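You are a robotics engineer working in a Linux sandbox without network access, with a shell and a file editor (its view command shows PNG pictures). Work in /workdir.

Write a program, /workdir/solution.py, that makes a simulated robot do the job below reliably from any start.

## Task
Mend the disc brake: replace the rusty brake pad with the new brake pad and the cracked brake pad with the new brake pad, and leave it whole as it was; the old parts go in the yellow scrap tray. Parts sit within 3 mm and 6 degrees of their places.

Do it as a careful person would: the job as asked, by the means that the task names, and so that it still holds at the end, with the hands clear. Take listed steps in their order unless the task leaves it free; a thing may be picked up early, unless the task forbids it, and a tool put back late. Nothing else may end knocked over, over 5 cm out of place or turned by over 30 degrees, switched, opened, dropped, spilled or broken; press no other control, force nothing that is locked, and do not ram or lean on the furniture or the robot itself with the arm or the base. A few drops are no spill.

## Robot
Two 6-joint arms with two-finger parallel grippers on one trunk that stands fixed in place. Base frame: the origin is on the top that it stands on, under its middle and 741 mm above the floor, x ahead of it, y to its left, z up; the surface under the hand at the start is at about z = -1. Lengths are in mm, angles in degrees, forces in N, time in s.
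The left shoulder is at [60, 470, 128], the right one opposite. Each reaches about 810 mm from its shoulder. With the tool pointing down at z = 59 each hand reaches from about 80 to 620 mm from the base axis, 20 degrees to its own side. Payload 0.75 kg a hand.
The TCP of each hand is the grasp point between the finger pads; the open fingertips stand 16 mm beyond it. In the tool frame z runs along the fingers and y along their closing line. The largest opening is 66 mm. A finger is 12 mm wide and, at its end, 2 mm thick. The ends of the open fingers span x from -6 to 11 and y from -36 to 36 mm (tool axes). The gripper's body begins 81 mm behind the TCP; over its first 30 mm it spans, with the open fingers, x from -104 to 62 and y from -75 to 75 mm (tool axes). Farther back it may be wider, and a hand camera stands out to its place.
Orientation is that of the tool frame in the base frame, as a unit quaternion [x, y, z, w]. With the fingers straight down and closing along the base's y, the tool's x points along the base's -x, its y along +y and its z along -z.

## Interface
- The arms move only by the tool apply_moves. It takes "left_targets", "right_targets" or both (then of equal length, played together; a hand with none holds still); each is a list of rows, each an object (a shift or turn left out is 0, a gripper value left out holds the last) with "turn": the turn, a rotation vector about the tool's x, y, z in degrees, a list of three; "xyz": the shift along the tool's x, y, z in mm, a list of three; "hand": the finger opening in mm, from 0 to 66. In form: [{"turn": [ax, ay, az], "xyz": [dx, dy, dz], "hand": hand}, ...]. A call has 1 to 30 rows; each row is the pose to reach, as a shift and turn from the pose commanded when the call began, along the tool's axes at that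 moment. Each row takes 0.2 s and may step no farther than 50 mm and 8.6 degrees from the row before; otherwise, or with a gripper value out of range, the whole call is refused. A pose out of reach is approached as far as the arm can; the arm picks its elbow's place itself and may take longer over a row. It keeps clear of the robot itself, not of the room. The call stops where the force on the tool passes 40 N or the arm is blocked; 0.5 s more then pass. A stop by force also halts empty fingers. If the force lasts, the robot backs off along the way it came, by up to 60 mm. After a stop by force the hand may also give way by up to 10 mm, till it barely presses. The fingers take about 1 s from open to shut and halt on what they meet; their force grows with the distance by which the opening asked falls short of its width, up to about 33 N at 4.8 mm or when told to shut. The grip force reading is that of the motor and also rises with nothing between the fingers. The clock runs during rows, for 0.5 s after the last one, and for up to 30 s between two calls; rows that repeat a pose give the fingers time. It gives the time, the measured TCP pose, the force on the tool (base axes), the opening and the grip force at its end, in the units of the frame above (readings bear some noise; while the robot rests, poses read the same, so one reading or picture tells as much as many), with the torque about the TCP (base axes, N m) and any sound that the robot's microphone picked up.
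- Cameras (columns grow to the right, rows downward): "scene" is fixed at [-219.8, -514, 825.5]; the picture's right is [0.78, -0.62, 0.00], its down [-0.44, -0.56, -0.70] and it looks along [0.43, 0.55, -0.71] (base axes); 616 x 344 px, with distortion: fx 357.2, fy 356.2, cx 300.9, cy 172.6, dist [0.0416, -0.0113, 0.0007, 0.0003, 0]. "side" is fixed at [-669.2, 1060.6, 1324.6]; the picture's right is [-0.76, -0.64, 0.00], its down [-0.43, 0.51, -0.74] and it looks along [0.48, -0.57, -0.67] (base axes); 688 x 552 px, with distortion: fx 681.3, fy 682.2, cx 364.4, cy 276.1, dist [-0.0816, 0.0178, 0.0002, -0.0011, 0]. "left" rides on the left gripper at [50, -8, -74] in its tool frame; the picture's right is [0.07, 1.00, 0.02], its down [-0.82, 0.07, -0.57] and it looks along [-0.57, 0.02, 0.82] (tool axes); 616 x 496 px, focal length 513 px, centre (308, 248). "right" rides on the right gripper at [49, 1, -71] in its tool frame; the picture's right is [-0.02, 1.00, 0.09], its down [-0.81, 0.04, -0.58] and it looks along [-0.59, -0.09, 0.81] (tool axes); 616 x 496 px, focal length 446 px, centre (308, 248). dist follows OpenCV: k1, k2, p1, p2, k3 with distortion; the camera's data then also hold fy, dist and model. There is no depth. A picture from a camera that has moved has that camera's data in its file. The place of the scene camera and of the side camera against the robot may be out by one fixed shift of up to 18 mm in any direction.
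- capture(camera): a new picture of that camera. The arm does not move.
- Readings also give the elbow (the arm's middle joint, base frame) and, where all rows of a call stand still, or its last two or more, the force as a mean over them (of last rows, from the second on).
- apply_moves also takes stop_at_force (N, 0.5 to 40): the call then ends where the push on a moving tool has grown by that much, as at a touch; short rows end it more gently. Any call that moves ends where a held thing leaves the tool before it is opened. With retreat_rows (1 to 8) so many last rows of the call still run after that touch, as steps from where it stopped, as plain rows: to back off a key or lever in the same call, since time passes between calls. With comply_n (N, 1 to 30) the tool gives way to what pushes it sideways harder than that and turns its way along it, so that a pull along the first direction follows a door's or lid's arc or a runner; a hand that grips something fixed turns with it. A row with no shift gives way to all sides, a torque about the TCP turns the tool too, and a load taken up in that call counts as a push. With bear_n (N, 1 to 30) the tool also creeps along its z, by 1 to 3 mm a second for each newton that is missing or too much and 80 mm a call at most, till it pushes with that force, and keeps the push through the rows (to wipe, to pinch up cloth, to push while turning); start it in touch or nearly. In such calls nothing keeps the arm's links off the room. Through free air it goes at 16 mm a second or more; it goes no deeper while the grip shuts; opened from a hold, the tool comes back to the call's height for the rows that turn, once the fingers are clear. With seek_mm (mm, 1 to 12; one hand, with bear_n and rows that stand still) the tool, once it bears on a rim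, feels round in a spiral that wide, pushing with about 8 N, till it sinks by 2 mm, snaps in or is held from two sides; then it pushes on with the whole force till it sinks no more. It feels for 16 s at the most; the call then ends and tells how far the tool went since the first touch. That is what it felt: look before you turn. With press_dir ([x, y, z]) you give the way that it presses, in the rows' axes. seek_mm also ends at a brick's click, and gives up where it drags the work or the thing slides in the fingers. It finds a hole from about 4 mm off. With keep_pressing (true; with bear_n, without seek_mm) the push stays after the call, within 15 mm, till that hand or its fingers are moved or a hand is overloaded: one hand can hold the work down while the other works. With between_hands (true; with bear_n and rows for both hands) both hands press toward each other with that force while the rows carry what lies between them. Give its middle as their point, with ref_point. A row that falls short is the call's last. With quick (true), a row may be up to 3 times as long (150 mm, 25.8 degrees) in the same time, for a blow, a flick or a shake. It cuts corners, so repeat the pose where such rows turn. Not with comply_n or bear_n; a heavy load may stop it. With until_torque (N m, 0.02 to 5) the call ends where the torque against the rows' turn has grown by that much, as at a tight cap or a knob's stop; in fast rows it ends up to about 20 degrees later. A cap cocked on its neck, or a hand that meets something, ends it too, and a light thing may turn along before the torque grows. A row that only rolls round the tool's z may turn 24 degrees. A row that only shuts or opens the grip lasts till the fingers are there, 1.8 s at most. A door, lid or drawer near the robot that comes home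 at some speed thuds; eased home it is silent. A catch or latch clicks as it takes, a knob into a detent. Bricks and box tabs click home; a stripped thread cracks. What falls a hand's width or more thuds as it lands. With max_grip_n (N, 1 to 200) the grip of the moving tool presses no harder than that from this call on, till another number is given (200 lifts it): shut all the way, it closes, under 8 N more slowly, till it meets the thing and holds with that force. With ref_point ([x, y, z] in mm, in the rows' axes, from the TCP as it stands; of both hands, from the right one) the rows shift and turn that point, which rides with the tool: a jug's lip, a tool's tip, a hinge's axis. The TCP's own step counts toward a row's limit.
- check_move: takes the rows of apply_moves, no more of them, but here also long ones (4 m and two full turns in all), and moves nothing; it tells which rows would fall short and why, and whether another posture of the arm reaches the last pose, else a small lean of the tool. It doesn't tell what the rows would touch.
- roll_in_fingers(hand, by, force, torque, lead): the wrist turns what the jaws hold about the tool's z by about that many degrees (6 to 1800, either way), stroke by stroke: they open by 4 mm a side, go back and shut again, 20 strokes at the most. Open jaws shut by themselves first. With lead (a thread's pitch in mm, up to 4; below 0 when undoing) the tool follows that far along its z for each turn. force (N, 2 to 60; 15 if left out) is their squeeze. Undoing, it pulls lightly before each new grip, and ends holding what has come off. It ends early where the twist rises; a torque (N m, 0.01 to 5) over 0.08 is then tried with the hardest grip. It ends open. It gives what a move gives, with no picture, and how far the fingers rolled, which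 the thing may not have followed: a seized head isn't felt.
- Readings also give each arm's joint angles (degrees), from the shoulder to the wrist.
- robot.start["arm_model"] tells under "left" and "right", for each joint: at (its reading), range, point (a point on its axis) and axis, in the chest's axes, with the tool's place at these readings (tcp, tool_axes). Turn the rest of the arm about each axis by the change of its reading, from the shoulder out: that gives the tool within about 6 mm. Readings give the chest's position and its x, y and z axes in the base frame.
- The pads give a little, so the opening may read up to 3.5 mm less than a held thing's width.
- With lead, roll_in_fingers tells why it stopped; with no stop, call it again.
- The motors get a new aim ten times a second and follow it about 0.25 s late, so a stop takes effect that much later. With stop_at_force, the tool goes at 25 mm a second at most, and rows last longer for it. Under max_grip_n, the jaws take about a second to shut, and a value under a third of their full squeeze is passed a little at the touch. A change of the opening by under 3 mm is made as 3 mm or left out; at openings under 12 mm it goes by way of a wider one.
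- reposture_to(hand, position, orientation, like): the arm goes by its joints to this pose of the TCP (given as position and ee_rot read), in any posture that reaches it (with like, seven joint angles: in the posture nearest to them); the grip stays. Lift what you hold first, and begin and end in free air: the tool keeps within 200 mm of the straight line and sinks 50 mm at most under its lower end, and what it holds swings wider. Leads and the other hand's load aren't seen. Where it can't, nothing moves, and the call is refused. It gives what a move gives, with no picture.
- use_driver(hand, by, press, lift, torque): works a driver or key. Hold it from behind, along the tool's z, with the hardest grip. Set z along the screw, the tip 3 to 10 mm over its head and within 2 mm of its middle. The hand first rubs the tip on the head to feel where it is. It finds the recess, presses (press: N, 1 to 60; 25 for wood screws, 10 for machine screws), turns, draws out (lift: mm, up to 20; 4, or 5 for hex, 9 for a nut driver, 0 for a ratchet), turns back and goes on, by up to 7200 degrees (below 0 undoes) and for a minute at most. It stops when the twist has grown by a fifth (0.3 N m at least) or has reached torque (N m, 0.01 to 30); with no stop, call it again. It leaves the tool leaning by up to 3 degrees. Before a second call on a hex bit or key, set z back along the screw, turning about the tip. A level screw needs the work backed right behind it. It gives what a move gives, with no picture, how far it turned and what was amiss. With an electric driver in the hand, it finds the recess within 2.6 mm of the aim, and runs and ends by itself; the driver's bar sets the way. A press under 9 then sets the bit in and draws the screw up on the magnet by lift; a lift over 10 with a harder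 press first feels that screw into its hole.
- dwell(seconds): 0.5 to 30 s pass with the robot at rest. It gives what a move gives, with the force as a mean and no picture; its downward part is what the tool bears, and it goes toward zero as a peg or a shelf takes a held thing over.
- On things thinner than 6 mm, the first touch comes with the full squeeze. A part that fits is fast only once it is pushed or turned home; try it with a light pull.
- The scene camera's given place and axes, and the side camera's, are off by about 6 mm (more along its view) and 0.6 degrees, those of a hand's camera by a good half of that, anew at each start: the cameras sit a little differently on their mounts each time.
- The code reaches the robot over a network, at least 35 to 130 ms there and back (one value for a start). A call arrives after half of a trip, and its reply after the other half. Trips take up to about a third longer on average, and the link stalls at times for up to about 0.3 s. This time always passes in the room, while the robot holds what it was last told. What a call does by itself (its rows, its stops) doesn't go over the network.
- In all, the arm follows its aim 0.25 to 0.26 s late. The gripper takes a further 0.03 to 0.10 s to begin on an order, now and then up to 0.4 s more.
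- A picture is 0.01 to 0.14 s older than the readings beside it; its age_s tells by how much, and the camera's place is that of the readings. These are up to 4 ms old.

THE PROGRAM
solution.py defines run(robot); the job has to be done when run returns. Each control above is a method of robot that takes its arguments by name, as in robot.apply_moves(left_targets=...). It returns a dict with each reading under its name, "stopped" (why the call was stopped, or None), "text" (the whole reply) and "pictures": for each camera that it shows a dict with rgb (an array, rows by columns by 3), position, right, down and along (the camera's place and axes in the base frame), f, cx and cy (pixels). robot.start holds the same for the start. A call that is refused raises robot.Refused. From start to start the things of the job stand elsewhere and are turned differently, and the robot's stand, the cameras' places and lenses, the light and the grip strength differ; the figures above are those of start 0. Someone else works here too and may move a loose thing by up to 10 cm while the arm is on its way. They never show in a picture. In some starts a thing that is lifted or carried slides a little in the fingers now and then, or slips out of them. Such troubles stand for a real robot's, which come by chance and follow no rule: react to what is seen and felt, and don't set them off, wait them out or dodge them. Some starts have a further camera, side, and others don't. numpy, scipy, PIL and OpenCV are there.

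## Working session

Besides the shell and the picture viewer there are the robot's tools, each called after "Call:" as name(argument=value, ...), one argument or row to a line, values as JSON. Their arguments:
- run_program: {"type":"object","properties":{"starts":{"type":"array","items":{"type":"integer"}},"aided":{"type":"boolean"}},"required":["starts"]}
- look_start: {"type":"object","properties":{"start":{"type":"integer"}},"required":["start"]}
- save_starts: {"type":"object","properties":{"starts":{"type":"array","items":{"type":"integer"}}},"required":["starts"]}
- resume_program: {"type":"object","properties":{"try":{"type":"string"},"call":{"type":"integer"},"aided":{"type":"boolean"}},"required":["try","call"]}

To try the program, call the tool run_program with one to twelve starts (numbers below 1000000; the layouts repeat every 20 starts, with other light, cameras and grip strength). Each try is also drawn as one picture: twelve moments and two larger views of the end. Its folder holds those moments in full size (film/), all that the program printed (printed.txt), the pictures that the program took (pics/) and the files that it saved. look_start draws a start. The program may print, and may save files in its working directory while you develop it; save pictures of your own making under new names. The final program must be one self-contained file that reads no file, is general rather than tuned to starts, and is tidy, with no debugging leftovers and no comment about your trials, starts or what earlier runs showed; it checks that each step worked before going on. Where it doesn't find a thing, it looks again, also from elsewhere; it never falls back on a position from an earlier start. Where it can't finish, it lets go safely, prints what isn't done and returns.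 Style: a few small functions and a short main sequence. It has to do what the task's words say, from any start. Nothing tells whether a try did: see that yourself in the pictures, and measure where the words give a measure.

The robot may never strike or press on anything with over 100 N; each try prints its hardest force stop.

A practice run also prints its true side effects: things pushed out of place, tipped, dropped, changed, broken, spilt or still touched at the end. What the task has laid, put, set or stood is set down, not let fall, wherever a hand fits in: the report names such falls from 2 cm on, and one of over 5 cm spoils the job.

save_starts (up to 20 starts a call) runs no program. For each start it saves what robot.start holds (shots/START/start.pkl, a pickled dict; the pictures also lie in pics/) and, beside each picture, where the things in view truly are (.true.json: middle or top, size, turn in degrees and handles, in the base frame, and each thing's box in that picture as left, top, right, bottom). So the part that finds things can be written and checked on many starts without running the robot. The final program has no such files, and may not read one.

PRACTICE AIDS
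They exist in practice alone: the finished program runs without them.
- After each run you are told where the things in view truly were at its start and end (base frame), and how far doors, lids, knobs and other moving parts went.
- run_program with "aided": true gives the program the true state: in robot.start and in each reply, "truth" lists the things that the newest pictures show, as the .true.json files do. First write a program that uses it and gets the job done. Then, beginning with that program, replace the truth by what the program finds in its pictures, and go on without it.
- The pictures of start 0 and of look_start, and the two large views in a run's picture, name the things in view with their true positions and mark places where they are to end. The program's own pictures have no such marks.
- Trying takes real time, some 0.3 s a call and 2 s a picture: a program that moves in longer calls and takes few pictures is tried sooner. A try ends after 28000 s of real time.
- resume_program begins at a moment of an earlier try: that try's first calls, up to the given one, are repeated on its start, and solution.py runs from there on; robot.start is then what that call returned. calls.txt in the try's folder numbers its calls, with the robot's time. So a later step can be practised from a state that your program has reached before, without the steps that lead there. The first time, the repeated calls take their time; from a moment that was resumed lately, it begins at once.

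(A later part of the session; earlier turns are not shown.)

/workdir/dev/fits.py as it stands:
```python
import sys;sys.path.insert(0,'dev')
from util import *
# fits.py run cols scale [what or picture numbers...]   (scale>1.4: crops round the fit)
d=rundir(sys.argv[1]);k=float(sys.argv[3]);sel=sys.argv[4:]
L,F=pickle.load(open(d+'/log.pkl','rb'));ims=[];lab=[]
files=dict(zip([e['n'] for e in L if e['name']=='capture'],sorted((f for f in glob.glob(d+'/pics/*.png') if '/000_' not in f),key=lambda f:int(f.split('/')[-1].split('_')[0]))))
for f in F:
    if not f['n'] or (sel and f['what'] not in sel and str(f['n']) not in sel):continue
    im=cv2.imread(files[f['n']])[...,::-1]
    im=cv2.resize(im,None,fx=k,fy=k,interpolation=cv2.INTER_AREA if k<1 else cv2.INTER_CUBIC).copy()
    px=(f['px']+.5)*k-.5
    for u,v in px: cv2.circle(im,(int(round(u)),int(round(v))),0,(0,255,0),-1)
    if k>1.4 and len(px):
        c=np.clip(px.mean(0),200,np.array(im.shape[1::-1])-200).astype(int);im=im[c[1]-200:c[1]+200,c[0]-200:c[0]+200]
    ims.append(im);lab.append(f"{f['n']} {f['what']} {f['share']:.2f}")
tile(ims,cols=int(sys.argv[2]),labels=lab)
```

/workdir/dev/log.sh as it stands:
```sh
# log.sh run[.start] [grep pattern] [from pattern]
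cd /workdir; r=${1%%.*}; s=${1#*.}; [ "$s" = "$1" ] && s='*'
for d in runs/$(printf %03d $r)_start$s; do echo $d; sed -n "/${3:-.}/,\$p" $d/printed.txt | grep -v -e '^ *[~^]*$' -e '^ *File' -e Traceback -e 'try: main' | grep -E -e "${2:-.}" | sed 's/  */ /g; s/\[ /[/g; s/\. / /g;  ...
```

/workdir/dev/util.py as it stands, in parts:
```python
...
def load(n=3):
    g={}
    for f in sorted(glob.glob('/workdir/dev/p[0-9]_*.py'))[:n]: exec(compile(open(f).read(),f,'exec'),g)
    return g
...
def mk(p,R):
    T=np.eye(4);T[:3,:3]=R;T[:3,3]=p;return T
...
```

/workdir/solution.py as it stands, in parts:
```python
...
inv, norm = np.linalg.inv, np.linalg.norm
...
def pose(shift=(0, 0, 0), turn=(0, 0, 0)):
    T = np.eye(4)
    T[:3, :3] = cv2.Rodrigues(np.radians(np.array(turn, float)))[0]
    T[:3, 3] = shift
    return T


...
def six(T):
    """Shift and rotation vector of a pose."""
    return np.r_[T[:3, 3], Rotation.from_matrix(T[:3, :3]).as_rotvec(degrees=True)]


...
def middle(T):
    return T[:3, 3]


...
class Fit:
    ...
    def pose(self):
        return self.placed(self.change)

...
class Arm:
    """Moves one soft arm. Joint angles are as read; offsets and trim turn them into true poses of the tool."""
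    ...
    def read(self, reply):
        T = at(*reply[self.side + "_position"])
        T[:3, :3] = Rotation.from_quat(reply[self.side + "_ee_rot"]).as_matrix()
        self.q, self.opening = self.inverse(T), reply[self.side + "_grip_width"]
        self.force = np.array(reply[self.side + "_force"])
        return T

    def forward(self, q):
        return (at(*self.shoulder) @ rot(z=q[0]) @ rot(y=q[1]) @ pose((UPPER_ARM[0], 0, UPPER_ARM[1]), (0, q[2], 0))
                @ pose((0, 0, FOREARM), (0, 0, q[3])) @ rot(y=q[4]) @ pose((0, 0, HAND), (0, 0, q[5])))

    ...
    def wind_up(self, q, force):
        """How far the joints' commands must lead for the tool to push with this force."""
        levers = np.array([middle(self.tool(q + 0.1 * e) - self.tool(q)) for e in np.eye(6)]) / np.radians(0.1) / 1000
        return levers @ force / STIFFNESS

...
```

```bash
cd /workdir && bash dev/log.sh 12 . "grasp new rear"
```

```text
runs/012_start19
grasp new rear pad room 28.159459802656272 [49 14.9 101.4 -19 83.1 141.8]
 off [0.6 1 -1.2 -0.1 0.2 -0.7] opening 3.5 4.353461711717936
184 anchor [0.8 -0 0.8 -0 -0.1 0.1] share 0.79 716
187 anchor [0.1 -0.3 -0 -0 -0.2 0.1] share 0.84 595
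187 sight [-0.7 0 -1.3 0.4 -0.1 -0.2] share 0.74 1002
 sight [0.3 -0.6 62.1 -0.4 -0.2 -0]
191 anchor [-0.2 -0.1 -0.2 -0 0 -0] share 0.84 510
194 anchor [0.3 0.2 0.2 -0 0.1 -0.1] share 0.77 552
194 sight [0.4 0.2 0.1 0 0.1 -0] share 0.79 1004
 sight [-0.1 -1 42.4 -0.1 0.3 -0.1]
0.0/2.0 0.0/6.5 0.3/11.1 0.0/17.7 0.0/22.0 0.4/27.9 0.0/36.4 0.0/38.4 1.6/38.6 4.2/38.6 6.8/38.6 9.3/38.6 11.9/38.6 14.0/38.6 14.0/38.7 
217 anchor [-0.1 0 -0.1 0 0 -0] share 0.78 667
220 anchor [-0.4 -0.2 0 0 -0 0.1] share 0.83 581
220 sight [-0.2 0.2 0.3 -0.2 0.1 -0.2] share 0.79 369
 sight [-0.7 -0.4 0.5 0.1 -0.1 0.4]
226 recognise [-4.8 -3.4 3.5 0.1 -0.3 -0.3] share 0.92 399
 [(248, 0.88, 0), (245, 0.88, 0), (245, 0.88, 0), (210, 0.72, 180), (207, 0.72, 180), (207, 0.72, 180)] [277.5 -255.1 46.9]
grasp new front pad room 34.30194306302904 [32.5 -12.5 135.5 26.2 46.3 -77.5]
 off [1.1 0.3 0.1 0 0.3 -0.1] opening 3.5 4.353461711717936
238 anchor [0.2 -1 0.5 -0.4 -0.1 0.2] share 0.77 785
241 anchor [0.1 1.1 -0.8 0.3 0.1 -0.3] share 0.65 753
241 sight [0.7 -1 -2.3 0.1 -0.2 0.1] share 0.73 960
 sight [2.2 -1.6 64.5 -0.4 -0.1 -0.3]
247 anchor [-0 0.2 0.2 0 0 -0] share 0.67 797
250 anchor [-0.3 -1.1 -0 -0.4 -0 0.4] share 0.79 662
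250 sight [-0 0.4 -0.2 -0.2 -0.3 0.1] share 0.77 929
 sight [-0.7 -0.5 43.6 0.1 0.2 -0.2]
0.0/0.2 0.0/2.4 1.0/6.9 1.2/9.9 0.0/13.2 0.9/18.3 0.8/23.3 0.8/28.0 1.0/32.9 1.0/37.7 1.1/38.1 3.6/38.0 6.3/38.1 8.9/38.1 11.5/38.1 14.0/38.1 14.0/38.1 
280 anchor [0.1 -0.1 0.2 -0.1 -0.1 -0] share 0.81 734
283 anchor [0.5 1.1 -0.2 0.4 0.1 -0.2] share 0.69 817
283 sight [-0.1 0.4 0.5 -0.3 -0.4 -0.2] share 0.85 371
 sight [0.1 1.2 0.8 0.9 -0 0.1]
289 recognise [1.5 -7 -6.5 -0.9 3.6 -10.4] share 0.70 328
 [(126, 0.92, 5), (114, 0.91, 5), (110, 0.93, 7), (107, 0.91, 5), (91, 0.79, -174), (90, 0.8, -174)] [353.1 -442.9 -2.5]
grasp pad pin room 31.080940146808928 [7 1.2 135.9 -3.6 46.7 0.8]
 off [-1.2 1.9 -0.2 -0.5 -0.5 0.5] opening 14.3 16.059436536559502
309 anchor [-0.4 0.7 0.7 0.2 0 -0.1] share 0.65 1155
312 anchor [-0.1 -1 -0.8 -0.2 -0.2 -0.3] share 0.78 789
312 sight [1.2 -0.4 -2.9 1.3 0.7 -0.8] share 0.56 476
 sight [-96.7 -1 2.2 -1.4 -0.3 1.1]
316 anchor [-0.1 0.2 -0.4 0.1 0.1 0.1] share 0.77 717
319 anchor [0.4 0.8 1 0 0.1 0.4] share 0.68 1145
319 sight [0.2 -0.4 1.7 -0.7 -1.3 1] share 0.58 530
 sight [-76.1 -0.1 -1.2 0.9 -0.7 -1.5]
0.0/-1.1 0.3/-0.5 1.3/-0.4 2.4/8.5 1.7/15.0 0.0/19.7 0.4/25.2 0.3/27.3 1.1/27.5 2.5/28.6 3.6/29.9 4.7/30.2 6.1/35.8 5.9/36.4 7.2/36.4 8.6/36.7 10.0/36.8 11.4/36.9 12.8/37.6 14.1/37.7 15.5/37.7 17.0/37.7 18.4/50.5 16.2/61.2 14.5/63.3 15.2/68.6 
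 !! call 350 snap 
15.1/71.8 16.1/72.0 17.5/73.5 19.0/73.5 20.4/73.5 21.8/73.7 23.3/73.6 24.7/73.6 26.2/73.6 27.6/73.6 29.0/73.6 30.5/73.6 31.9/73.6 33.4/73.6 34.0/73.6 34.0/73.6 
368 anchor [-0.1 0.1 0 0 -0 0] share 0.65 1072
371 anchor [-0.5 -0.6 -0.7 -0.1 0.1 -0.4] share 0.76 735
371 sight [3.9 2.9 -0.9 -1.8 -1.9 0.4] share 0.63 345
 sight [-11.7 1.6 0.2 0.9 0.4 -0.6]
 !! go left [-38.2 6.9 -1.9] 4.1612134028407235
395 recognise [14.8 2.7 -2.4 0 -0.3 -4.6] share 0.96 314
 [(206, 0.51, 100), (206, 0.51, -80), (205, 0.51, -80), (205, 0.51, 100), (201, 0.51, 100), (201, 0.51, -80)] [441.8 -395.2 10.8]
grasp pad cover room -10.782037761167146 [11.7 39.2 76.6 -2.2 98.9 -180.8]
 !! beyond range [11.7 36.7 74.8 -2.2 103 -180.7]
 !! beyond range [11.7 39.2 76.6 -2.2 98.9 -180.8]
 !! go left [5.1 -6 -0.9] 2.126691510364399
 off [3.9 2.6 -0.8 -2.8 1.6 7.6] opening 45.8 45.66297617624147
 !! beyond range [12.6 36.2 74.6 -4.8 102.4 -173]
434 anchor [0.2 -0.5 0.6 -0.1 -0.2 0.4] share 0.64 1198
437 anchor [0.2 0.8 -0.2 0.2 0.3 -0.2] share 0.49 1246
437 sight [7.1 -0.6 -4.1 4.5 -1.6 -3.5] share 0.90 447
 sight [6.6 -7.3 76 1.5 -5.7 -0]
451 anchor [-0.3 0.2 -0.2 0.1 0.1 -0.1] share 0.52 1250
454 anchor [0.5 -0.9 0.3 -0.2 -0.4 0.2] share 0.64 1187
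454 sight [-0.4 0.2 -0.1 0.1 -0.6 0.5] share 0.93 375
 sight [-1.2 1.3 59.3 0.7 0.7 -0.6]
 !! go left [0.2 -2.1 -1.1] 0.5312303316060829
0.0/-0.5 0.3/-0.4 2.3/-0.3 4.0/-0.3 4.0/-0.2 
476 anchor [0.1 0.3 -0.3 0.1 -0.1 -0.1] share 0.59 1215
479 anchor [-0.7 0.6 -0.4 0.1 0.5 -0.2] share 0.53 1260
479 sight [0.7 0.9 0.4 -0.6 0.9 0] share 0.91 379
 sight [-1.5 -1.7 56.9 -1 0.3 0.7]
0.0/-2.7 0.1/1.0 0.2/6.9 0.5/11.5 0.0/20.5 0.0/27.1 0.0/33.0 0.0/39.7 0.0/43.0 0.8/47.6 1.0/52.2 1.2/52.1 3.8/52.2 6.3/52.2 8.8/52.3 
 !! call 508 snap 
11.3/53.1 13.9/53.1 
 !! call 510 pop 
16.4/53.7 19.0/53.7 
 !! call 512 snap 
21.5/53.7 24.0/53.7 26.5/53.6 28.0/53.7 28.0/53.7 
519 anchor [0.2 -0.4 0.2 -0.1 -0.1 0.1] share 0.52 924
 !! call 520 pop 
522 anchor [0.3 -0.2 -0 0 -0.3 0.1] share 0.56 843
522 sight [-0.8 0 0.1 -0.4 0 0.2] share 0.87 504
 sight [-0.4 0.2 -0.2 0.8 -0.5 0.2]
END calls 524 time 680.8 cpu 26
runs/012_start7
grasp new rear pad room 14.062311856721266 [60.7 -0.1 120.1 -15.8 84 155.9]
 off [0.6 -0.1 -0 -0 -0 -0.1] opening 3.6 4.445118568338063
198 anchor [-0.2 -0.5 1 0.1 -0.4 0.4] share 0.76 803
201 anchor [1.4 0.6 0.4 0.4 -0.2 -0.1] share 0.79 697
201 sight [-1.5 1.3 -1.8 1.2 0.5 5.9] share 0.63 1035
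 sight [-2.1 2.9 65.3 -0.7 1.3 -5.6]
205 anchor [0.1 -0.1 0.2 0 0 -0] share 0.70 646
208 anchor [-1.5 -0.5 -1 -0.4 0.1 0.2] share 0.77 692
208 sight [-0.2 -1.5 -0.5 -0.9 -0.3 -6.3] share 0.69 980
 sight [3.2 -1.7 42.8 0.1 -2.1 6.1]
0.0/2.3 0.0/8.3 1.4/11.5 0.0/16.0 0.4/23.2 0.0/29.6 0.0/33.8 0.5/37.7 1.2/38.4 3.7/38.4 6.7/38.4 9.7/38.4 12.7/38.3 14.0/38.4 14.0/38.4 
235 anchor [-0.4 -0 0.1 0 0 -0] share 0.78 748
238 anchor [2 0.4 0.5 0.3 -0.1 -0.1] share 0.77 619
238 sight [0.5 -0 1 -0 -0.1 -0.1] share 0.78 404
 sight [0.4 1.1 0.6 0.7 -0.1 0.1]
244 recognise [-3.2 -3.5 3.3 0.1 -0.3 -1.5] share 0.90 391
 [(221, 0.88, -1), (219, 0.88, -1), (217, 0.88, -1), (207, 0.88, -1), (189, 0.87, -1), (195, 0.75, 179)] [162.1 -277.7 54.1]
grasp new front pad room 20.623781297669353 [49 -36.6 151.4 16.8 48.6 -51.4]
 off [-1.2 0.9 -0.9 -0.1 -0 -0.1] opening 3.6 4.445118568338063
253 anchor [0.1 -0.3 0.4 0.1 -0.1 -0] share 0.78 876
256 anchor [-1.7 -0.4 -1.4 -0.4 0.2 0] share 0.77 897
256 sight [-0.6 0.2 -2.4 0.2 0.4 -0.4] share 0.71 974
 sight [0.4 1.2 68.8 -0.5 -0.5 0.2]
263 anchor [-0.7 0.3 0.2 0 0 0] share 0.76 885
266 anchor [2.5 0.1 0.7 0.3 -0.4 -0] share 0.77 792
266 sight [0.7 0.5 0.1 -0.3 -0.7 0] share 0.73 941
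 sight [-0.4 -0.8 42.9 0.5 0.2 -0]
0.0/-3.6 0.9/1.3 0.4/6.2 0.1/8.4 2.5/12.5 0.0/16.9 0.4/21.4 0.7/26.6 0.6/30.9 1.0/36.8 0.5/39.3 2.2/39.3 5.2/39.3 8.2/39.3 11.2/39.4 14.0/39.2 14.0/39.3 
295 anchor [-0.1 0.2 0.4 0.1 0.1 0] share 0.77 837
298 anchor [-2.1 -0.4 -0.9 -0.4 0.4 -0] share 0.78 965
298 sight [-0.1 0.1 -0.3 -0.3 0.4 -0.8] share 0.81 357
 sight [0.1 0.4 1 0.1 -0 0.8]
304 recognise [-0.6 2.8 -4.6 -1.5 3 4.3] share 0.70 339
 [(115, 0.93, 19), (114, 0.93, 19), (109, 0.94, 19), (94, 0.94, 24), (90, 0.79, -159), (88, 0.8, -158)] [460.8 -320.7 6.1]
grasp pad pin room 29.992613817261756 [21.2 20.1 105.6 -5 59.2 2.3]
 off [-0.6 1.6 -1 -0.5 0.2 -0.1] opening 14.7 16.397548496535965
315 anchor [0 -0.1 0.2 -0 -0.1 0.1] share 0.74 1195
318 anchor [1.6 0.7 -0.6 0.3 0.2 -0.1] share 0.77 872
318 sight [1.2 -2.4 -2.6 0.9 -0.5 -1.9] share 0.63 521
 sight [-98.3 -3.3 0.4 -1.1 -1.6 1.1]
321 anchor [0.1 0.3 0.1 0 -0.1 0] share 0.75 872
324 anchor [-1.7 -1 0.3 -0.3 -0.1 0] share 0.76 1178
324 sight [0.5 1.4 0.8 0.2 0.2 -0.5] share 0.61 565
 sight [-78 1.7 1 -0.3 -0.2 0.7]
0.0/-0.7 0.0/2.6 0.2/3.5 1.3/4.9 2.2/12.5 0.0/15.0 0.9/20.5 0.7/25.6 0.7/28.3 1.5/28.3 3.2/28.6 4.7/29.1 6.2/29.8 7.7/29.8 9.4/35.8 9.0/36.6 10.4/37.1 11.9/37.1 13.6/38.5 14.8/38.9 16.3/38.9 18.0/39.2 
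 !! call 355 stopped in row 2 (right hand): the arm was blocked; the commanded pose is now the measured ['stops so far']
19.5/40.4 
 !! call 356 stopped in row 3 (right hand): the arm was blocked; the commanded pose is now the measured ['stops so far']
20.8/41.0 
 !! call 357 ['stops so far']
22.3/67.6 
 !! call 358 ['stops so far']
15.2/72.1 
 !! call 359 ['stops so far']
15.3/72.7 
 !! call 360 ['stops so far']
16.9/73.7 
 !! call 361 ['stops so far']
18.5/74.2 
 !! call 362 ['stops so far']
20.2/75.5 
 !! call 363 ['stops so far']
21.9/77.3 
 !! call 364 ['stops so far']
 !! call 365 ['stops so far']
366 anchor [-0.1 -0.4 -0.1 -0 -0.1 -0] share 0.74 1084
 !! call 367 ['stops so far']
 !! call 368 ['stops so far']
369 anchor [1.3 0.6 -0.2 0.1 0.4 -0.1] share 0.75 827
369 sight [5.9 -3.2 6 1.4 -4.2 1.2] share 0.39 406
 job.install(part, [part.centre()])
 self.sight(part, mouth)
 raise Trouble(f"the {part.name} is not seen in the hand")
<run_path>.Trouble: the pad pin is not seen in the hand
END calls 369 time 467.4 cpu 22
```

View /workdir/runs/012_start19/film.png

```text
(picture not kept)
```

```bash
cd /workdir && grep -n "shove" runs/012_start19/printed.txt | awk '$3>=322 && $3<=366' | sed 's/  */ /g' | cut -c1-150; python3 - <<'E'
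import pickle,numpy as np
L,F=pickle.load(open('runs/012_start19/log.pkl','rb'))
for e in L:
    if 362<=e['n']<=396 and e['name']=='apply_moves': print(e['n'],list(e['kw'])[0][:5],len(list(e['kw'].values())[0]),e['r']['right_position'],e['r']['right_force'],e['r']['right_grip_width'],e['r']['right_grip_force'],e['r']['right_joint angles'])
E
```

```text
179: shove 323 0.0 -1.1 [0. 1. 0.2] [-0.2 0.1 -0.2] [-1.9 -4. -1.4] 14.3
180: shove 324 0.3 -0.5 [0. 1.5 0.5] [0.1 0.3 0.2] [-1.2 1.1 -0.6] 14.3
181: shove 325 1.3 -0.4 [ 0. 0.8 -0.1] [-0.3 -0.7 0.7] [-5.1 -0.1 -1.2] 14.3
182: shove 326 2.4 8.5 [-0. -1.3 -0.9] [-0.1 0.1 -1. ] [-2.1 -2.9 -0.1] 14.5
183: shove 327 1.7 15.0 [-0. -0.9 -0.1] [-0. 0.2 -0.9] [-2.8 -6. -1.6] 14.5
184: shove 329 0.0 19.7 [-0. -0.4 -0.6] [-0.1 0. -0.4] [-3.8 -5.5 -1.3] 14.3
185: shove 330 0.4 25.2 [-0. -0.3 -0.8] [ 0.1 0.1 -0.4] [-3.2 -4.8 -2.4] 14.3
186: shove 331 0.3 27.3 [ 0. 0.2 -0.9] [-0.2 0.3 -0.3] [-4.8 -7.8 0.7] 14.3
187: shove 332 1.1 27.5 [ 0. 0.5 -0.9] [-0.6 0.7 -0.1] [-6.4 -6.8 -0.6] 14.3
188: shove 333 2.5 28.6 [ 0. 0.2 -1. ] [-0.4 0.6 0. ] [-2.7 3.5 0.8] 14.3
189: shove 334 3.6 29.9 [-0. -0.4 -1.4] [-0.5 0.2 0.3] [-8.5 -5.6 -4.2] 14.3
190: shove 335 4.7 30.2 [ 0. 0. -1.1] [-0.2 0.6 0.2] [-10. -9.9 -0.1] 14.3
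191: shove 336 6.1 35.8 [-0. -1.1 -1.1] [-0.5 -0.6 0.2] [-9.9 -5.9 -0.6] 14.3
192: shove 337 5.9 36.4 [-0. -0.2 -0.8] [-0.6 0.4 0.3] [-12.6 -11.7 0.6] 14.3
193: shove 338 7.2 36.4 [-0. -0.2 -0.8] [-0.6 0.6 0.2] [-10.6 -2.7 -1.4] 14.3
194: shove 339 8.6 36.7 [-0. -0.2 -0.8] [-0.6 0.4 0.3] [-11.4 -2.3 -1.1] 14.3
195: shove 340 10.0 36.8 [-0. -0.2 -0.6] [-0.6 0.4 0.3] [-13.7 -5.2 -0.5] 14.3
196: shove 341 11.4 36.9 [-0. -0.3 -0.5] [-0.4 0.4 0.4] [-13.8 -4.4 -0.8] 14.5
197: shove 342 12.8 37.6 [-0. -0.2 -0.9] [-0.4 0.3 0.3] [-17.4 -7.7 0. ] 14.3
198: shove 343 14.1 37.7 [-0. -0.2 -0.8] [-0.4 0.4 0.4] [-21.2 -13.7 0.2] 14.5
199: shove 344 15.5 37.7 [-0. -0.1 -0.8] [-0.5 0.4 0.4] [-23.2 -14.4 1. ] 14.5
200: shove 345 17.0 37.7 [-0. -0.1 -0.8] [-0.4 0.4 0.4] [-20.9 -6.5 -1.7] 14.5
201: shove 346 18.4 50.5 [-0. -1.3 -0.1] [ 0.3 -0.3 -0.8] [-17.1 -3. -0.6] 14.5
202: shove 347 16.2 61.2 [-0. -1.1 0.1] [ 0.4 -0.1 -0.7] [-18.5 -7.2 -1.2] 14.3
203: shove 348 14.5 63.3 [-0. -0.5 -0.8] [ 0.1 0.5 -0. ] [-21.2 -12.6 1.4] 14.3
204: shove 349 15.2 68.6 [-0. -0.7 -0.9] [-0.3 -0.3 0. ] [-18.8 -4.9 0.4] 14.3
206: shove 350 15.1 71.8 [-0. -0.6 -0.5] [-0.4 0.3 -0.2] [-22.4 -12.2 0.1] 14.3
207: shove 351 16.1 72.0 [-0. -0.6 -0.6] [-0.3 0.4 0.2] [-23.7 -13.8 0.6] 14.3
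208: shove 352 17.5 73.5 [-0. -0.7 -0.8] [-0.5 0.2 -0.1] [-25.1 -8. 0.4] 14.3
209: shove 353 19.0 73.5 [-0. -0.7 -0.6] [-0.2 0.4 0.1] [-22.8 -7.8 -2.8] 14.3
210: shove 354 20.4 73.5 [-0. -0.7 -0.7] [-0.2 0.4 0.2] [-27.7 -6.1 -0.9] 14.3
211: shove 355 21.8 73.7 [-0. -0.5 -1. ] [-0.4 0.4 0.2] [-0.8 0.4 -0.5] 14.3
212: shove 356 23.3 73.6 [-0. -0.5 -1.1] [-0.3 0.3 0.1] [0.6 7.2 0.5] 14.3
213: shove 357 24.7 73.6 [-0. -0.6 -0.8] [-0.3 0.6 -0.1] [-4. -0.4 -2.9] 14.3
214: shove 358 26.2 73.6 [-0. -0.7 -0.9] [-0.2 0.6 0. ] [-4.4 3.3 -0.3] 14.3
215: shove 359 27.6 73.6 [-0. -0.7 -0.9] [-0.2 0.6 0. ] [-6.1 2. 0.2] 14.3
216: shove 360 29.0 73.6 [-0. -0.7 -0.8] [-0.2 0.6 0. ] [-9.3 -0.9 -2. ] 14.3
217: shove 361 30.5 73.6 [-0. -0.7 -0.8] [-0.2 0.6 0. ] [-10.1 3.3 -0.8] 14.3
218: shove 362 31.9 73.6 [-0. -0.8 -0.8] [-0.2 0.6 0. ] [-12.5 2. -1.4] 14.3
219: shove 363 33.4 73.6 [-0. -0.8 -0.7] [-0.2 0.6 0. ] [-13.7 1.2 0.8] 14.3
220: shove 364 34.0 73.6 [-0. -0.8 -0.7] [-0.3 0.4 0. ] [-13.7 0. 0.1] 14.3
221: shove 365 34.0 73.6 [-0. -0.8 -0.7] [-0.3 0.4 0. ] [-16.5 -3.9 -1.1] 14.3
362 right 1 [281.2, -0.7, 137.9] [-12.5, 2.0, -1.4] 14.3 33.1 [59.5, 17.2, 0.0, 89.0, 18.1, 49.9, 47.4]
363 right 1 [281.2, -0.7, 138.0] [-13.7, 1.2, 0.8] 14.3 33.4 [59.5, 17.2, 0.0, 89.0, 18.1, 49.9, 47.4]
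364 right 1 [281.2, -0.7, 138.0] [-13.7, 0.0, 0.1] 14.3 32.8 [59.5, 17.2, 0.0, 89.0, 18.1, 49.9, 47.4]
365 right 1 [281.2, -0.7, 138.0] [-16.5, -3.9, -1.1] 14.3 33.3 [59.5, 17.2, 0.0, 89.0, 18.1, 49.9, 47.4]
366 right 3 [271.4, 0.1, 136.7] [17.0, -2.2, 1.3] 14.3 32.8 [60.3, 17.3, 0.0, 88.9, 18.6, 51.2, 47.7]
367 left_ 1 [270.8, 0.0, 136.9] [17.8, -1.4, 0.2] 14.3 33.2 [60.3, 17.3, 0.0, 88.9, 18.8, 51.4, 47.7]
369 left_ 20 [270.1, -0.0, 136.7] [17.3, -2.2, 1.1] 14.3 33.2 [60.3, 17.3, 0.0, 88.9, 18.9, 51.4, 47.7]
370 left_ 3 [270.0, -0.0, 136.7] [17.2, -1.8, 0.9] 14.3 33.1 [60.3, 17.3, 0.0, 88.9, 18.9, 51.5, 47.7]
372 right 5 [193.1, 20.7, 136.1] [1.5, 3.5, 0.4] 34.3 0.0 [68.1, 17.3, 0.0, 89.0, 21.7, 53.9, 47.7]
373 right 4 [119.4, 29.4, 172.0] [0.6, -0.4, -2.7] 34.3 0.1 [75.4, 16.0, 0.0, 83.9, 22.8, 62.5, 51.2]
374 right 8 [120.6, 29.9, 174.7] [-1.0, -2.6, 0.8] 34.3 0.0 [75.5, 15.7, 0.0, 83.8, 22.3, 62.2, 51.0]
375 right 8 [124.0, 29.3, 172.2] [-1.8, -1.9, -0.6] 34.3 0.0 [75.1, 15.8, 0.0, 84.1, 22.1, 62.0, 50.8]
376 right 7 [128.3, 29.0, 170.9] [-2.1, -3.7, -0.5] 34.3 0.2 [74.8, 15.9, 0.0, 84.1, 21.7, 61.9, 50.9]
377 right 7 [133.8, 29.8, 172.1] [-1.0, -1.4, -0.2] 34.3 0.1 [74.4, 15.8, 0.0, 84.1, 21.3, 61.3, 50.7]
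378 right 7 [137.6, 29.1, 169.0] [-1.5, -2.9, 0.4] 34.3 0.1 [74.1, 15.9, 0.0, 84.3, 20.8, 61.0, 50.9]
379 right 5 [142.0, 29.3, 172.6] [-1.0, -2.8, -0.2] 34.3 0.1 [73.6, 15.6, 0.0, 84.3, 20.9, 60.6, 50.6]
380 right 5 [143.9, 29.2, 169.7] [-1.7, -3.8, -0.7] 34.3 0.0 [73.5, 15.9, 0.0, 84.3, 20.6, 60.6, 50.7]
381 right 5 [148.7, 29.3, 170.5] [-0.5, -1.5, -1.1] 34.3 0.1 [73.2, 15.8, 0.0, 84.3, 20.2, 60.3, 51.0]
382 right 4 [151.5, 31.0, 171.4] [0.4, 5.0, 1.9] 34.3 0.1 [72.9, 15.8, 0.0, 84.4, 20.3, 59.4, 51.0]
383 right 4 [152.2, 24.7, 168.8] [-0.9, -2.1, -1.1] 34.3 0.0 [72.6, 15.7, 0.0, 84.5, 20.1, 61.2, 50.5]
384 right 4 [155.7, 27.9, 169.1] [-1.2, -3.3, -0.1] 34.3 0.1 [72.5, 15.8, 0.0, 84.5, 19.8, 59.9, 51.4]
385 right 16 [366.6, -397.5, 179.2] [-3.0, -1.4, -2.9] 66.0 0.0 [16.8, -5.4, 0.0, 105.9, -5.5, 82.9, -1.5]
386 right 1 [369.4, -388.2, 182.6] [-0.4, 1.0, -1.7] 66.0 0.1 [16.8, -5.6, 0.0, 105.3, -3.2, 82.0, -0.7]
387 right 1 [372.3, -392.3, 186.1] [-0.3, 0.6, -2.5] 66.0 0.1 [16.6, -6.1, 0.0, 105.2, -4.3, 81.6, -0.7]
388 right 1 [371.8, -390.0, 186.6] [-0.8, 0.2, -2.2] 66.0 0.0 [16.3, -6.1, 0.0, 105.1, -3.0, 81.6, -0.7]
389 right 1 [374.8, -399.3, 187.7] [2.0, 1.1, -0.6] 66.0 0.1 [15.8, -6.2, 0.0, 105.1, -5.1, 81.5, -0.7]
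391 right 4 [393.6, -384.0, 108.3] [0.5, 0.4, 1.4] 66.0 0.1 [16.1, -0.8, 0.0, 114.7, -3.2, 61.9, -0.5]
392 right 1 [391.9, -393.7, 105.9] [-4.3, -1.3, -0.7] 66.0 0.0 [15.6, -0.5, 0.0, 114.8, -5.0, 62.9, -0.4]
393 right 1 [395.7, -387.7, 106.1] [-2.0, -0.1, -1.6] 66.0 0.1 [15.4, -0.4, 0.0, 114.7, -3.3, 61.6, 0.3]
394 right 1 [395.8, -392.9, 111.5] [-0.7, -0.3, -3.0] 66.0 0.1 [14.9, -0.7, 0.0, 114.0, -3.9, 63.2, -0.3]
396 right 20 [433.9, -385.3, 70.1] [-5.2, -1.9, 0.1] 66.0 0.0 [14.3, 28.6, 0.0, 83.9, -3.0, 94.2, -131.5]
```

```bash
cd /workdir && python3 dev/fits.py 12.19 3 1.5 316 319 368 371 && python3 - <<'E'
import pickle,numpy as np
L,F=pickle.load(open('runs/012_start7/log.pkl','rb'))
for e in L:
    if 354<=e['n']<=358: print(e['n'],e['text'][:500].replace('\n',' | '), e['r']['right_force'],e['r']['right_grip_width'],e['r']['right_grip_force'],e['r'].get('stops so far'))
E
```

```text
354 time_s: 449.4 | left_position: [62.3, 76.6, 196.2] | left_ee_rot: [0.377, 0.84, -0.196, 0.338] | left_force: [-0.7, -5.0, 1.6] | left_wrist_torque: [0.05, -0.05, 0.03] | left_grip_width: 65.9 | left_grip_force: 0.0 | left_joint angles: [106.3, -10.3, 0.0, 119.5, -47.9, 49.7, 83.3] | left_elbow: [59.1, 465.0, 434.0] | right_position: [142.1, -27.7, 147.1] | right_ee_rot: [0.003, 0.969, 0.245, 0.018] | right_force: [-19.5, 0.1, 0.1] | right_wrist_torque: [-0.16, -0.01, 0.33] | right_grip_width: 14.9 | right_grip_force: 33.3 |  [-19.5, 0.1, 0.1] 14.9 33.3 None
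355 time_s: 450.6 | left_position: [61.8, 76.0, 196.4] | left_ee_rot: [0.378, 0.839, -0.199, 0.337] | left_force: [-0.5, -2.6, 1.2] | left_wrist_torque: [0.06, -0.02, 0.06] | left_grip_width: 65.9 | left_grip_force: 0.1 | left_joint angles: [106.3, -10.3, 0.0, 119.5, -47.9, 49.4, 83.3] | left_elbow: [59.1, 465.0, 434.0] | right_position: [143.2, -28.2, 146.7] | right_ee_rot: [0.004, 0.969, 0.245, 0.017] | right_force: [1.4, 1.7, -1.8] | right_wrist_torque: [-0.1, 0.05, 0.1] | right_grip_width: 14.9 | right_grip_force: 33.2 | rig [1.4, 1.7, -1.8] 14.9 33.2 1
356 time_s: 452.2 | left_position: [62.6, 76.8, 195.8] | left_ee_rot: [0.376, 0.841, -0.196, 0.336] | left_force: [0.5, 0.7, -0.7] | left_wrist_torque: [-0.09, 0.0, -0.02] | left_grip_width: 65.9 | left_grip_force: 0.1 | left_joint angles: [106.3, -10.3, 0.0, 119.5, -47.7, 49.7, 83.2] | left_elbow: [59.1, 465.0, 434.0] | right_position: [143.8, -28.3, 146.8] | right_ee_rot: [0.006, 0.969, 0.245, 0.018] | right_force: [0.1, 0.7, -1.9] | right_wrist_torque: [-0.03, 0.04, 0.07] | right_grip_width: 14.9 | right_grip_force: 33.2 | ri [0.1, 0.7, -1.9] 14.9 33.2 2
357 time_s: 453.4 | left_position: [62.6, 76.8, 195.8] | left_ee_rot: [0.376, 0.841, -0.196, 0.336] | left_force: [0.3, 1.2, -1.2] | left_wrist_torque: [-0.07, 0.03, 0.02] | left_grip_width: 65.9 | left_grip_force: 0.0 | left_joint angles: [106.3, -10.3, 0.0, 119.5, -47.7, 49.7, 83.2] | left_elbow: [59.1, 465.0, 434.0] | right_position: [169.9, -30.8, 148.8] | right_ee_rot: [0.029, 0.967, 0.251, 0.028] | right_force: [-11.0, 0.9, 0.9] | right_wrist_torque: [-0.15, 0.13, 0.36] | right_grip_width: 6.3 | right_grip_force: 18.1 | ri [-11.0, 0.9, 0.9] 6.3 18.1 2
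358 time_s: 454.6 | left_position: [62.5, 76.8, 195.8] | left_ee_rot: [0.376, 0.841, -0.196, 0.336] | left_force: [0.5, 0.7, -1.2] | left_wrist_torque: [-0.08, 0.03, 0.0] | left_grip_width: 65.9 | left_grip_force: 0.3 | left_joint angles: [106.3, -10.3, 0.0, 119.5, -47.7, 49.7, 83.2] | left_elbow: [59.1, 465.0, 434.0] | right_position: [174.2, -31.1, 149.0] | right_ee_rot: [0.01, 0.969, 0.248, 0.018] | right_force: [-18.4, -13.5, 2.0] | right_wrist_torque: [0.0, -0.09, 0.33] | right_grip_width: 4.4 | right_grip_force: 33.1 | rig [-18.4, -13.5, 2.0] 4.4 33.1 2
```

View /workdir/pics/a.png

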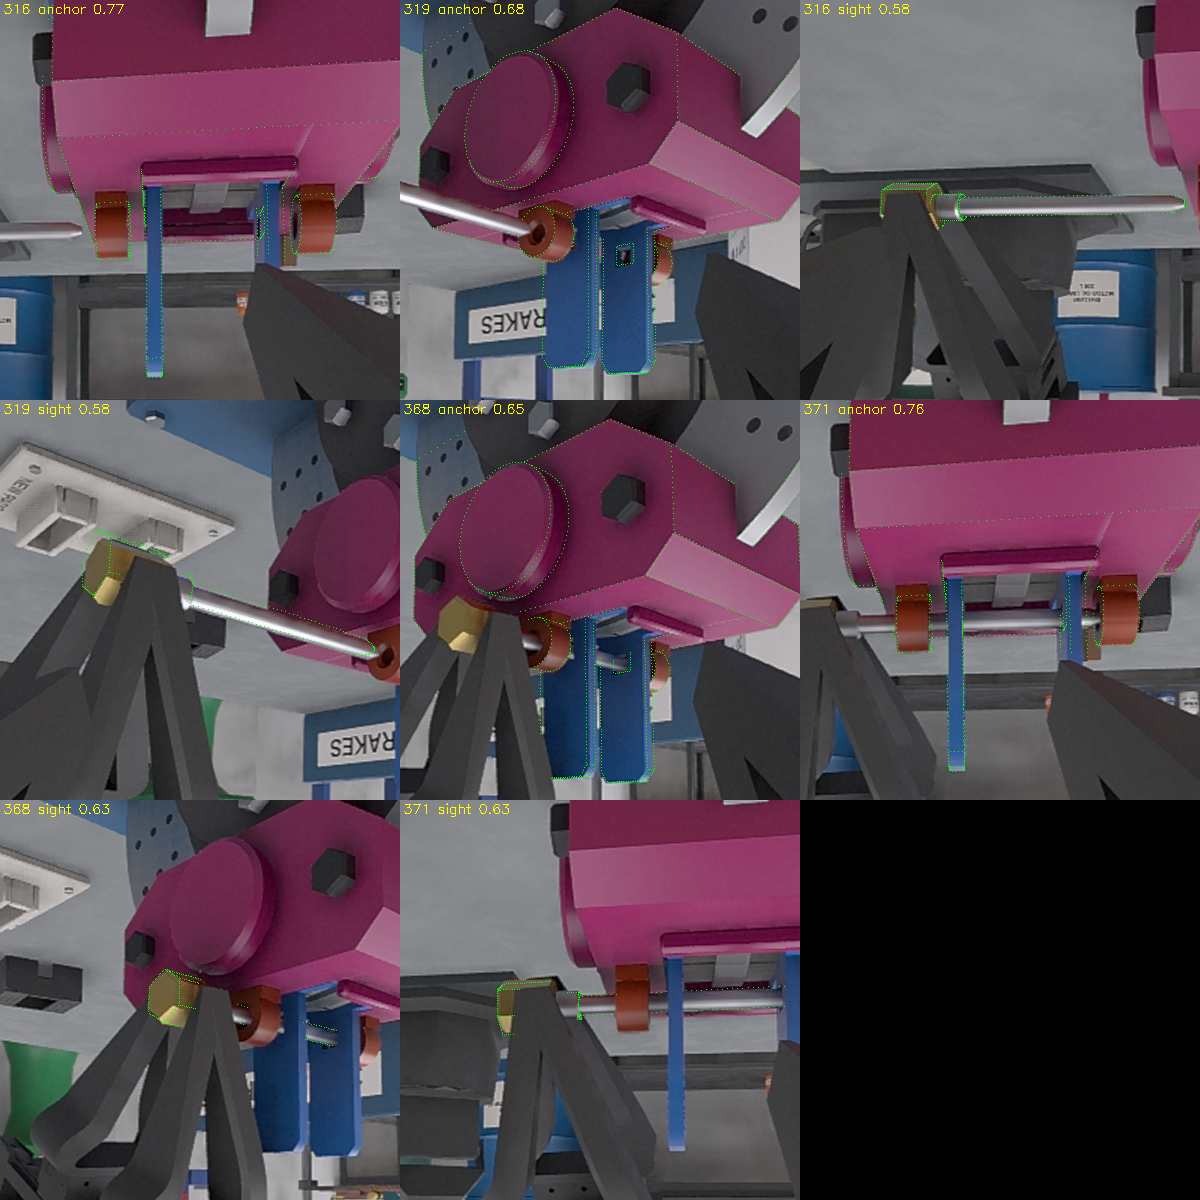

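```bash
cd /workdir && python3 - <<'E'
import pickle,numpy as np,sys
sys.path.insert(0,'dev')
from util import *
g=load(4)
from scipy.spatial.transform import Rotation as R
for st,ns in ((19,(354,355)),(7,(355,))):
  L,F=pickle.load(open(f'runs/012_start{st}/log.pkl','rb'))
  S=pickle.load(open(f'shots/{st}/start.pkl','rb'))
  def P(r): return mk(r['right_position'],R.from_quat(r['right_ee_rot']).as_matrix())
  C=P(S)
  for e in L:
    if e['n'] in ns: print(e['n'],[l for l in e['text'].split('\n') if not l.startswith(('left','chest'))],e['kw'])
    if 'right_targets' in e['kw']:
        r=e['kw']['right_targets'][-1];C=C@g['pose'](r['xyz'],r['turn'])
        if e['r']['stopped']: print('  stop; lead was',g['gap'](C,P(e['r'])));C=P(e['r'])
        d=g['gap'](C,P(e['r']))
        if d[0]>40 and e['n']<360: print(st,e['n'],np.round(d,1),e['r']['right_force'],e['r']['time_s'])
E
```

```text
19 76 [40.2  4.3] [14.9, 7.5, 0.1] 128.3
19 77 [45.2  5. ] [15.2, 6.9, -0.1] 129.4
19 78 [50.4  5.9] [18.3, 10.7, -0.1] 130.4
19 79 [54.   5.9] [13.6, -1.7, 0.6] 131.4
19 80 [58.6  6.3] [19.7, 8.1, 0.5] 132.5
19 81 [57.7  6.1] [16.0, 4.4, 1.6] 133.5
19 82 [54.   5.6] [18.2, 5.9, 1.7] 134.5
19 83 [58.1  5.9] [15.9, 3.3, 0.8] 135.6
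19 84 [56.2  5.3] [18.1, 4.2, 1.5] 136.6
19 85 [54.1  5.5] [18.4, 7.2, 0.8] 137.8
19 340 [42.8  4.9] [-13.7, -5.2, -0.5] 464.7
19 341 [47.6  5.4] [-13.8, -4.4, -0.8] 465.7
19 342 [54.3  5.9] [-17.4, -7.7, 0.0] 466.8
19 343 [57.7  6.5] [-21.2, -13.7, 0.2] 467.8
19 344 [64.5  7. ] [-23.2, -14.4, 1.0] 468.8
19 345 [67.9  7.7] [-20.9, -6.5, -1.7] 469.9
19 346 [62.4  6.7] [-17.1, -3.0, -0.6] 470.9
19 347 [55.4  6. ] [-18.5, -7.2, -1.2] 471.9
19 348 [57.9  6.2] [-21.2, -12.6, 1.4] 473.0
19 349 [61.   6.3] [-18.8, -4.9, 0.4] 474.0
19 350 [59.6  6.4] [-22.4, -12.2, 0.1] 475.0
19 351 [64.8  7.2] [-23.7, -13.8, 0.6] 476.1
19 352 [72.   7.7] [-25.1, -8.0, 0.4] 477.1
19 353 [73.8  8.4] [-22.8, -7.8, -2.8] 478.0
354 ['time_s: 478.8', 'right_position: [281.1, -0.6, 138.0]', 'right_ee_rot: [-0.03, 0.969, 0.246, 0.011]', 'right_force: [-27.7, -6.1, -0.9]', 'right_wrist_torque: [0.1, 0.28, 0.06]', 'right_grip_width: 14.3', 'right_grip_force: 33.2', 'right_joint angles: [59.6, 17.2, 0.0, 88.9, 17.8, 50.1, 47.4]', 'right_elbow: [134.0, -344.0, 397.1]', "right joints allow a turn about the tool's z of: [120.0, -220.0]"] {'right_targets': [{'xyz': [-6.185687353072467, -2.986506428114687, -0.8650162035506952], 'turn': [0.6483518503049246, -1.1872121030139837, -0.5031789405456881]}]}
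19 354 [80.5  9.1] [-27.7, -6.1, -0.9] 478.8
355 ['time_s: 480.1', 'right_position: [281.3, -0.4, 137.7]', 'right_ee_rot: [-0.03, 0.969, 0.245, 0.011]', 'right_force: [-0.8, 0.4, -0.5]', 'right_wrist_torque: [0.05, -0.02, 0.0]', 'right_grip_width: 14.3', 'right_grip_force: 32.5', 'right_joint angles: [59.6, 17.3, 0.0, 88.8, 17.8, 50.1, 47.4]', 'right_elbow: [134.0, -344.0, 397.1]', "right joints allow a turn about the tool's z of: [120.0, -220.0]"] {'right_targets': [{'xyz': [-4.722278770201797, -1.6629169220030064, -1.1357850096185302], 'turn': [-0.03945883078077991, -0.45689023761728775, 0.39884663521835606]}]}
19 355 [85.6  9.7] [-0.8, 0.4, -0.5] 480.1
19 356 [91.  10.2] [0.6, 7.2, 0.5] 480.9
19 357 [98.2 11. ] [-4.0, -0.4, -2.9] 481.8
19 358 [102.2  11.5] [-4.4, 3.3, -0.3] 482.6
19 359 [107.4  12.1] [-6.1, 2.0, 0.2] 483.4
7 86 [43.3  4.8] [13.6, -5.2, 0.0] 128.9
7 87 [48.   5.3] [16.3, 2.3, 2.3] 129.8
7 88 [53.1  5.8] [17.2, 3.1, 0.3] 130.8
7 89 [56.5  6.1] [18.2, 2.5, -1.0] 131.8
7 90 [56.5  6.2] [19.5, 0.8, 0.3] 132.7
7 91 [55.9  6. ] [18.8, 3.9, 0.5] 133.7
7 92 [55.2  6. ] [19.7, 2.1, -0.5] 134.8
7 93 [57.8  6.3] [19.3, 2.9, 0.5] 135.8
7 94 [57.   6.2] [18.8, 3.9, -0.2] 136.8
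7 95 [55.7  6.1] [17.2, 2.0, -1.5] 137.9
7 350 [43.6  5.4] [-15.5, -4.8, -0.3] 445.5
7 351 [46.9  5.7] [-16.2, -1.0, 0.7] 446.5
7 352 [51.5  6.3] [-18.2, -5.3, -2.0] 447.4
7 353 [57.1  7. ] [-20.6, -7.8, -1.1] 448.4
7 354 [60.4  7.5] [-19.5, 0.1, 0.1] 449.4
355 ['time_s: 450.6', 'right_position: [143.2, -28.2, 146.7]', 'right_ee_rot: [0.004, 0.969, 0.245, 0.017]', 'right_force: [1.4, 1.7, -1.8]', 'right_wrist_torque: [-0.1, 0.05, 0.1]', 'right_grip_width: 14.9', 'right_grip_force: 33.2', 'right_joint angles: [77.6, 2.6, 0.0, 107.4, 5.9, 42.0, 74.6]', 'right_elbow: [76.0, -398.0, 424.9]', "right joints allow a turn about the tool's z of: [100.0, -250.0]", 'stops so far: 1', 'stopped in row 2 (right hand): the arm was blocked; the commanded pose is now the measured one'] {'right_targets': [{'xyz': [-3.1825469665136836, 0.1949609865610853, -1.3425851749790638], 'turn': [-0.025862986641423426, -0.3387781683620863, -0.39103788417318197]}, {'xyz': [-6.050640016376406, -1.4208050801371641, 1.7944462628515652], 'turn': [0.2977866954752234, -0.6536751611669649, -0.01948639454099085]}]}
  stop; lead was (np.float64(65.28402762261422), np.float64(7.8074842765993315))
  stop; lead was (np.float64(70.61124560304043), np.float64(8.135193530515497))
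7 357 [48.3  5.5] [-11.0, 0.9, 0.9] 453.4
7 358 [48.1  5.4] [-18.4, -13.5, 2.0] 454.6
7 359 [53.   6.1] [-20.0, -13.7, 2.0] 455.7
```

```bash
cd /workdir && sed -n 348,353p runs/012_start19/calls.txt | cut -c1-200; cat > dev/x3.py <<'E'
np.set_printoptions(precision=1, suppress=True, linewidth=250)
def run(robot):
    print(list(robot.start))
    a = Arm(robot, 'right')
    def mv(tag, rows, **kw):
        t = mv.t
        r = robot.apply_moves(right_targets=rows, **kw); T = a.read(r); mv.t = r['time_s']
        print(tag, 'dt', round(mv.t - t, 1), middle(T), a.q, a.force, a.opening, r['stopped'], [l for l in r['text'].split('\n') if not l.startswith(('left', 'right', 'chest', 'time', 'stop'))])
        return r
    mv.t = robot.start['time_s']
    way = np.array([1., 0, 0])
    def lead(F):
        s = six(inv(a.forward(a.q)) @ a.forward(a.q + a.wind_up(a.q, way * F))); return dict(xyz=s[:3].tolist(), turn=s[3:].tolist())
    d = (a.pose[:3, :3].T @ way).tolist()
    mv('still', [{}])
    mv('bear 3', [{}] * 3, bear_n=3, press_dir=d)
    mv('still', [{}] * 2)
    mv('bear 20', [{}] * 20, bear_n=20, press_dir=d)
    mv('still', [{}] * 2)
    mv('bear 20 keep', [{}] * 20, bear_n=20, press_dir=d, keep_pressing=True)
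    mv('bear 26 keep', [{}] * 20, bear_n=26, press_dir=d, keep_pressing=True)
    mv('still', [{}] * 2)
    mv('tiny', [{'xyz': [0.3, 0, 0]}] * 2)
    print(lead(24))
    mv('ramp+bear', [lead(F) for F in np.linspace(1, 24, 20)], bear_n=24, press_dir=d)
    mv('still', [{}] * 2)
    mv('ramp', [lead(F) for F in np.linspace(1, 25, 25)])
    mv('still', [{}] * 2)
E
cat dev/p[1-4]_*.py dev/x3.py > solution.py
```

```text
348 473.0 s apply_moves
349 474.0 s apply_moves
350 475.0 s apply_moves
351 476.1 s apply_moves
352 477.1 s apply_moves
353 478.0 s apply_moves
```

Call:
resume_program(
  try="012_start19",
  call=355,
)

```text
start 19: the program ran to its end; ended at 506 s after 13 calls; force stops 2, the hardest at 42 N; side effects: brake pin is still touched; brake new0 is still touched; picture: runs/013_start19/film.png
truly, at the start (base frame, mm): new brake pad middle [277.0, -258.0, 46.0], turned -90.0 degrees; new brake pad middle [333.0, -258.0, 46.0], turned -90.0 degrees; pad pin middle [314.0, 2.0, 134.0], turned -90.0 degrees; pad cover middle [325.0, 2.0, 141.0], turned -90.0 degrees; rusty brake pad middle [312.0, 2.0, 132.0], turned -90.0 degrees; cracked brake pad middle [337.0, 2.0, 132.0], turned 90.0 degrees; yellow scrap tray top [295.0, 290.0, -4.0], turned -95.0 degrees; scrap tray middle [295.0, 290.0, 10.0], turned -95.0 degrees; leaflet middle [588.0, 281.0, 132.0], turned -98.0 degrees
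truly, at the end (base frame, mm): new brake pad middle [314.0, 3.0, 132.0], turned -90.0 degrees; new brake pad middle [336.0, 2.0, 132.0], turned 90.0 degrees; pad pin middle [314.0, 2.0, 134.0], turned -88.0 degrees; pad cover middle [441.0, -396.0, 8.0], turned -169.0 degrees; rusty brake pad middle [263.0, 302.0, 3.0], turned -5.0 degrees; cracked brake pad middle [327.0, 286.0, 3.0], turned 175.0 degrees; yellow scrap tray top [295.0, 285.0, -4.0], turned -94.0 degrees; scrap tray middle [295.0, 285.0, 10.0], turned -94.0 degrees; leaflet middle [588.0, 281.0, 132.0], turned -98.0 degrees
['stopped', 'text', 'time_s', 'left_position', 'left_ee_rot', 'left_force', 'left_wrist_torque', 'left_grip_width', 'left_grip_force', 'left_joint angles', 'left_elbow', 'right_position', 'right_ee_rot', 'right_force', 'right_wrist_torque', 'right_grip_width', 'right_grip_force', 'right_joint angles', 'right_elbow', "right joints allow a turn about the tool's z of", 'chest position', 'chest axes', 'pictures', 'arm_model']
still dt 0.8 [281.4  -0.3 137.6] [59.6 17.4 88.7 17.8 50.1 47.4] [-2.2  0.8 -1. ] 14.3 None []
bear 3 dt 1.3 [281.5  -0.6 137.8] [59.4 17.6 88.3 18.2 50.9 46.9] [-6.3 -4.5 -1.7] 14.3 None []
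still dt 1.0 [281.5  -0.7 137.8] [59.4 17.6 88.3 18.2 50.9 46.8] [-5.8 -5.  -3.1] 14.3 None []
bear 20 dt 4.6 [282.3   0.9 135.7] [58.4 20.  84.4 20.1 56.3 43.9] [-24.6 -27.5   5.7] 12.8 None []
still dt 1.1 [282.3   0.9 135.7] [58.4 20.  84.4 20.1 56.3 43.9] [-24.  -28.    5.7] 12.8 None []
bear 20 keep dt 4.7 [282.3   0.9 135.7] [58.4 20.  84.4 20.1 56.3 43.9] [-25.3 -25.9   5.1] 12.8 None []
bear 26 keep dt 1.2 [282.4   1.  135.4] [58.3 20.3 83.9 20.3 57.  43.9] [ 1.2 -0.7  2.9] 12.8 stopped in row 3 (right hand): the force on the tool passed its limit at 40 N (the readings are from after the stop); the commanded pose is now the measured one []
still dt 1.0 [282.4   0.9 135.4] [58.3 20.3 84.  20.3 57.  43.8] [ 0.2 -0.6  2.3] 12.8 None []
tiny dt 1.0 [282.4   0.9 135.4] [58.3 20.3 84.  20.3 57.  43.8] [-0.7 -1.2  2.4] 12.8 None []
{'xyz': [-77.32425791000566, -37.3370950012673, -26.57504479309827], 'turn': [-0.7117839456232053, -7.522385127487234, 6.143126461584564]}
ramp+bear dt 1.7 [282.3   0.2 135.6] [58.  21.4 81.9 20.5 60.1 42.8] [0.9 1.  5. ] 12.8 stopped in row 6 (right hand): the force on the tool passed its limit at 42 N (the readings are from after the stop); the commanded pose is now the measured one []
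still dt 1.1 [282.3   0.2 135.6] [58.  21.4 82.  20.6 60.  42.7] [0.4 0.9 3.2] 12.8 None []
ramp dt 5.2 [282.3   0.2 135.5] [58.  21.4 81.9 20.5 60.1 42.8] [0.8 0.3 1.1] 12.8 stopped in row 23 (right hand): the arm was blocked (hand on something outside); the commanded pose is now the measured one []
still dt 1.0 [282.3   0.1 135.5] [58.  21.4 81.9 20.5 60.1 42.7] [1.1 2.7 0. ] 12.8 None []
```

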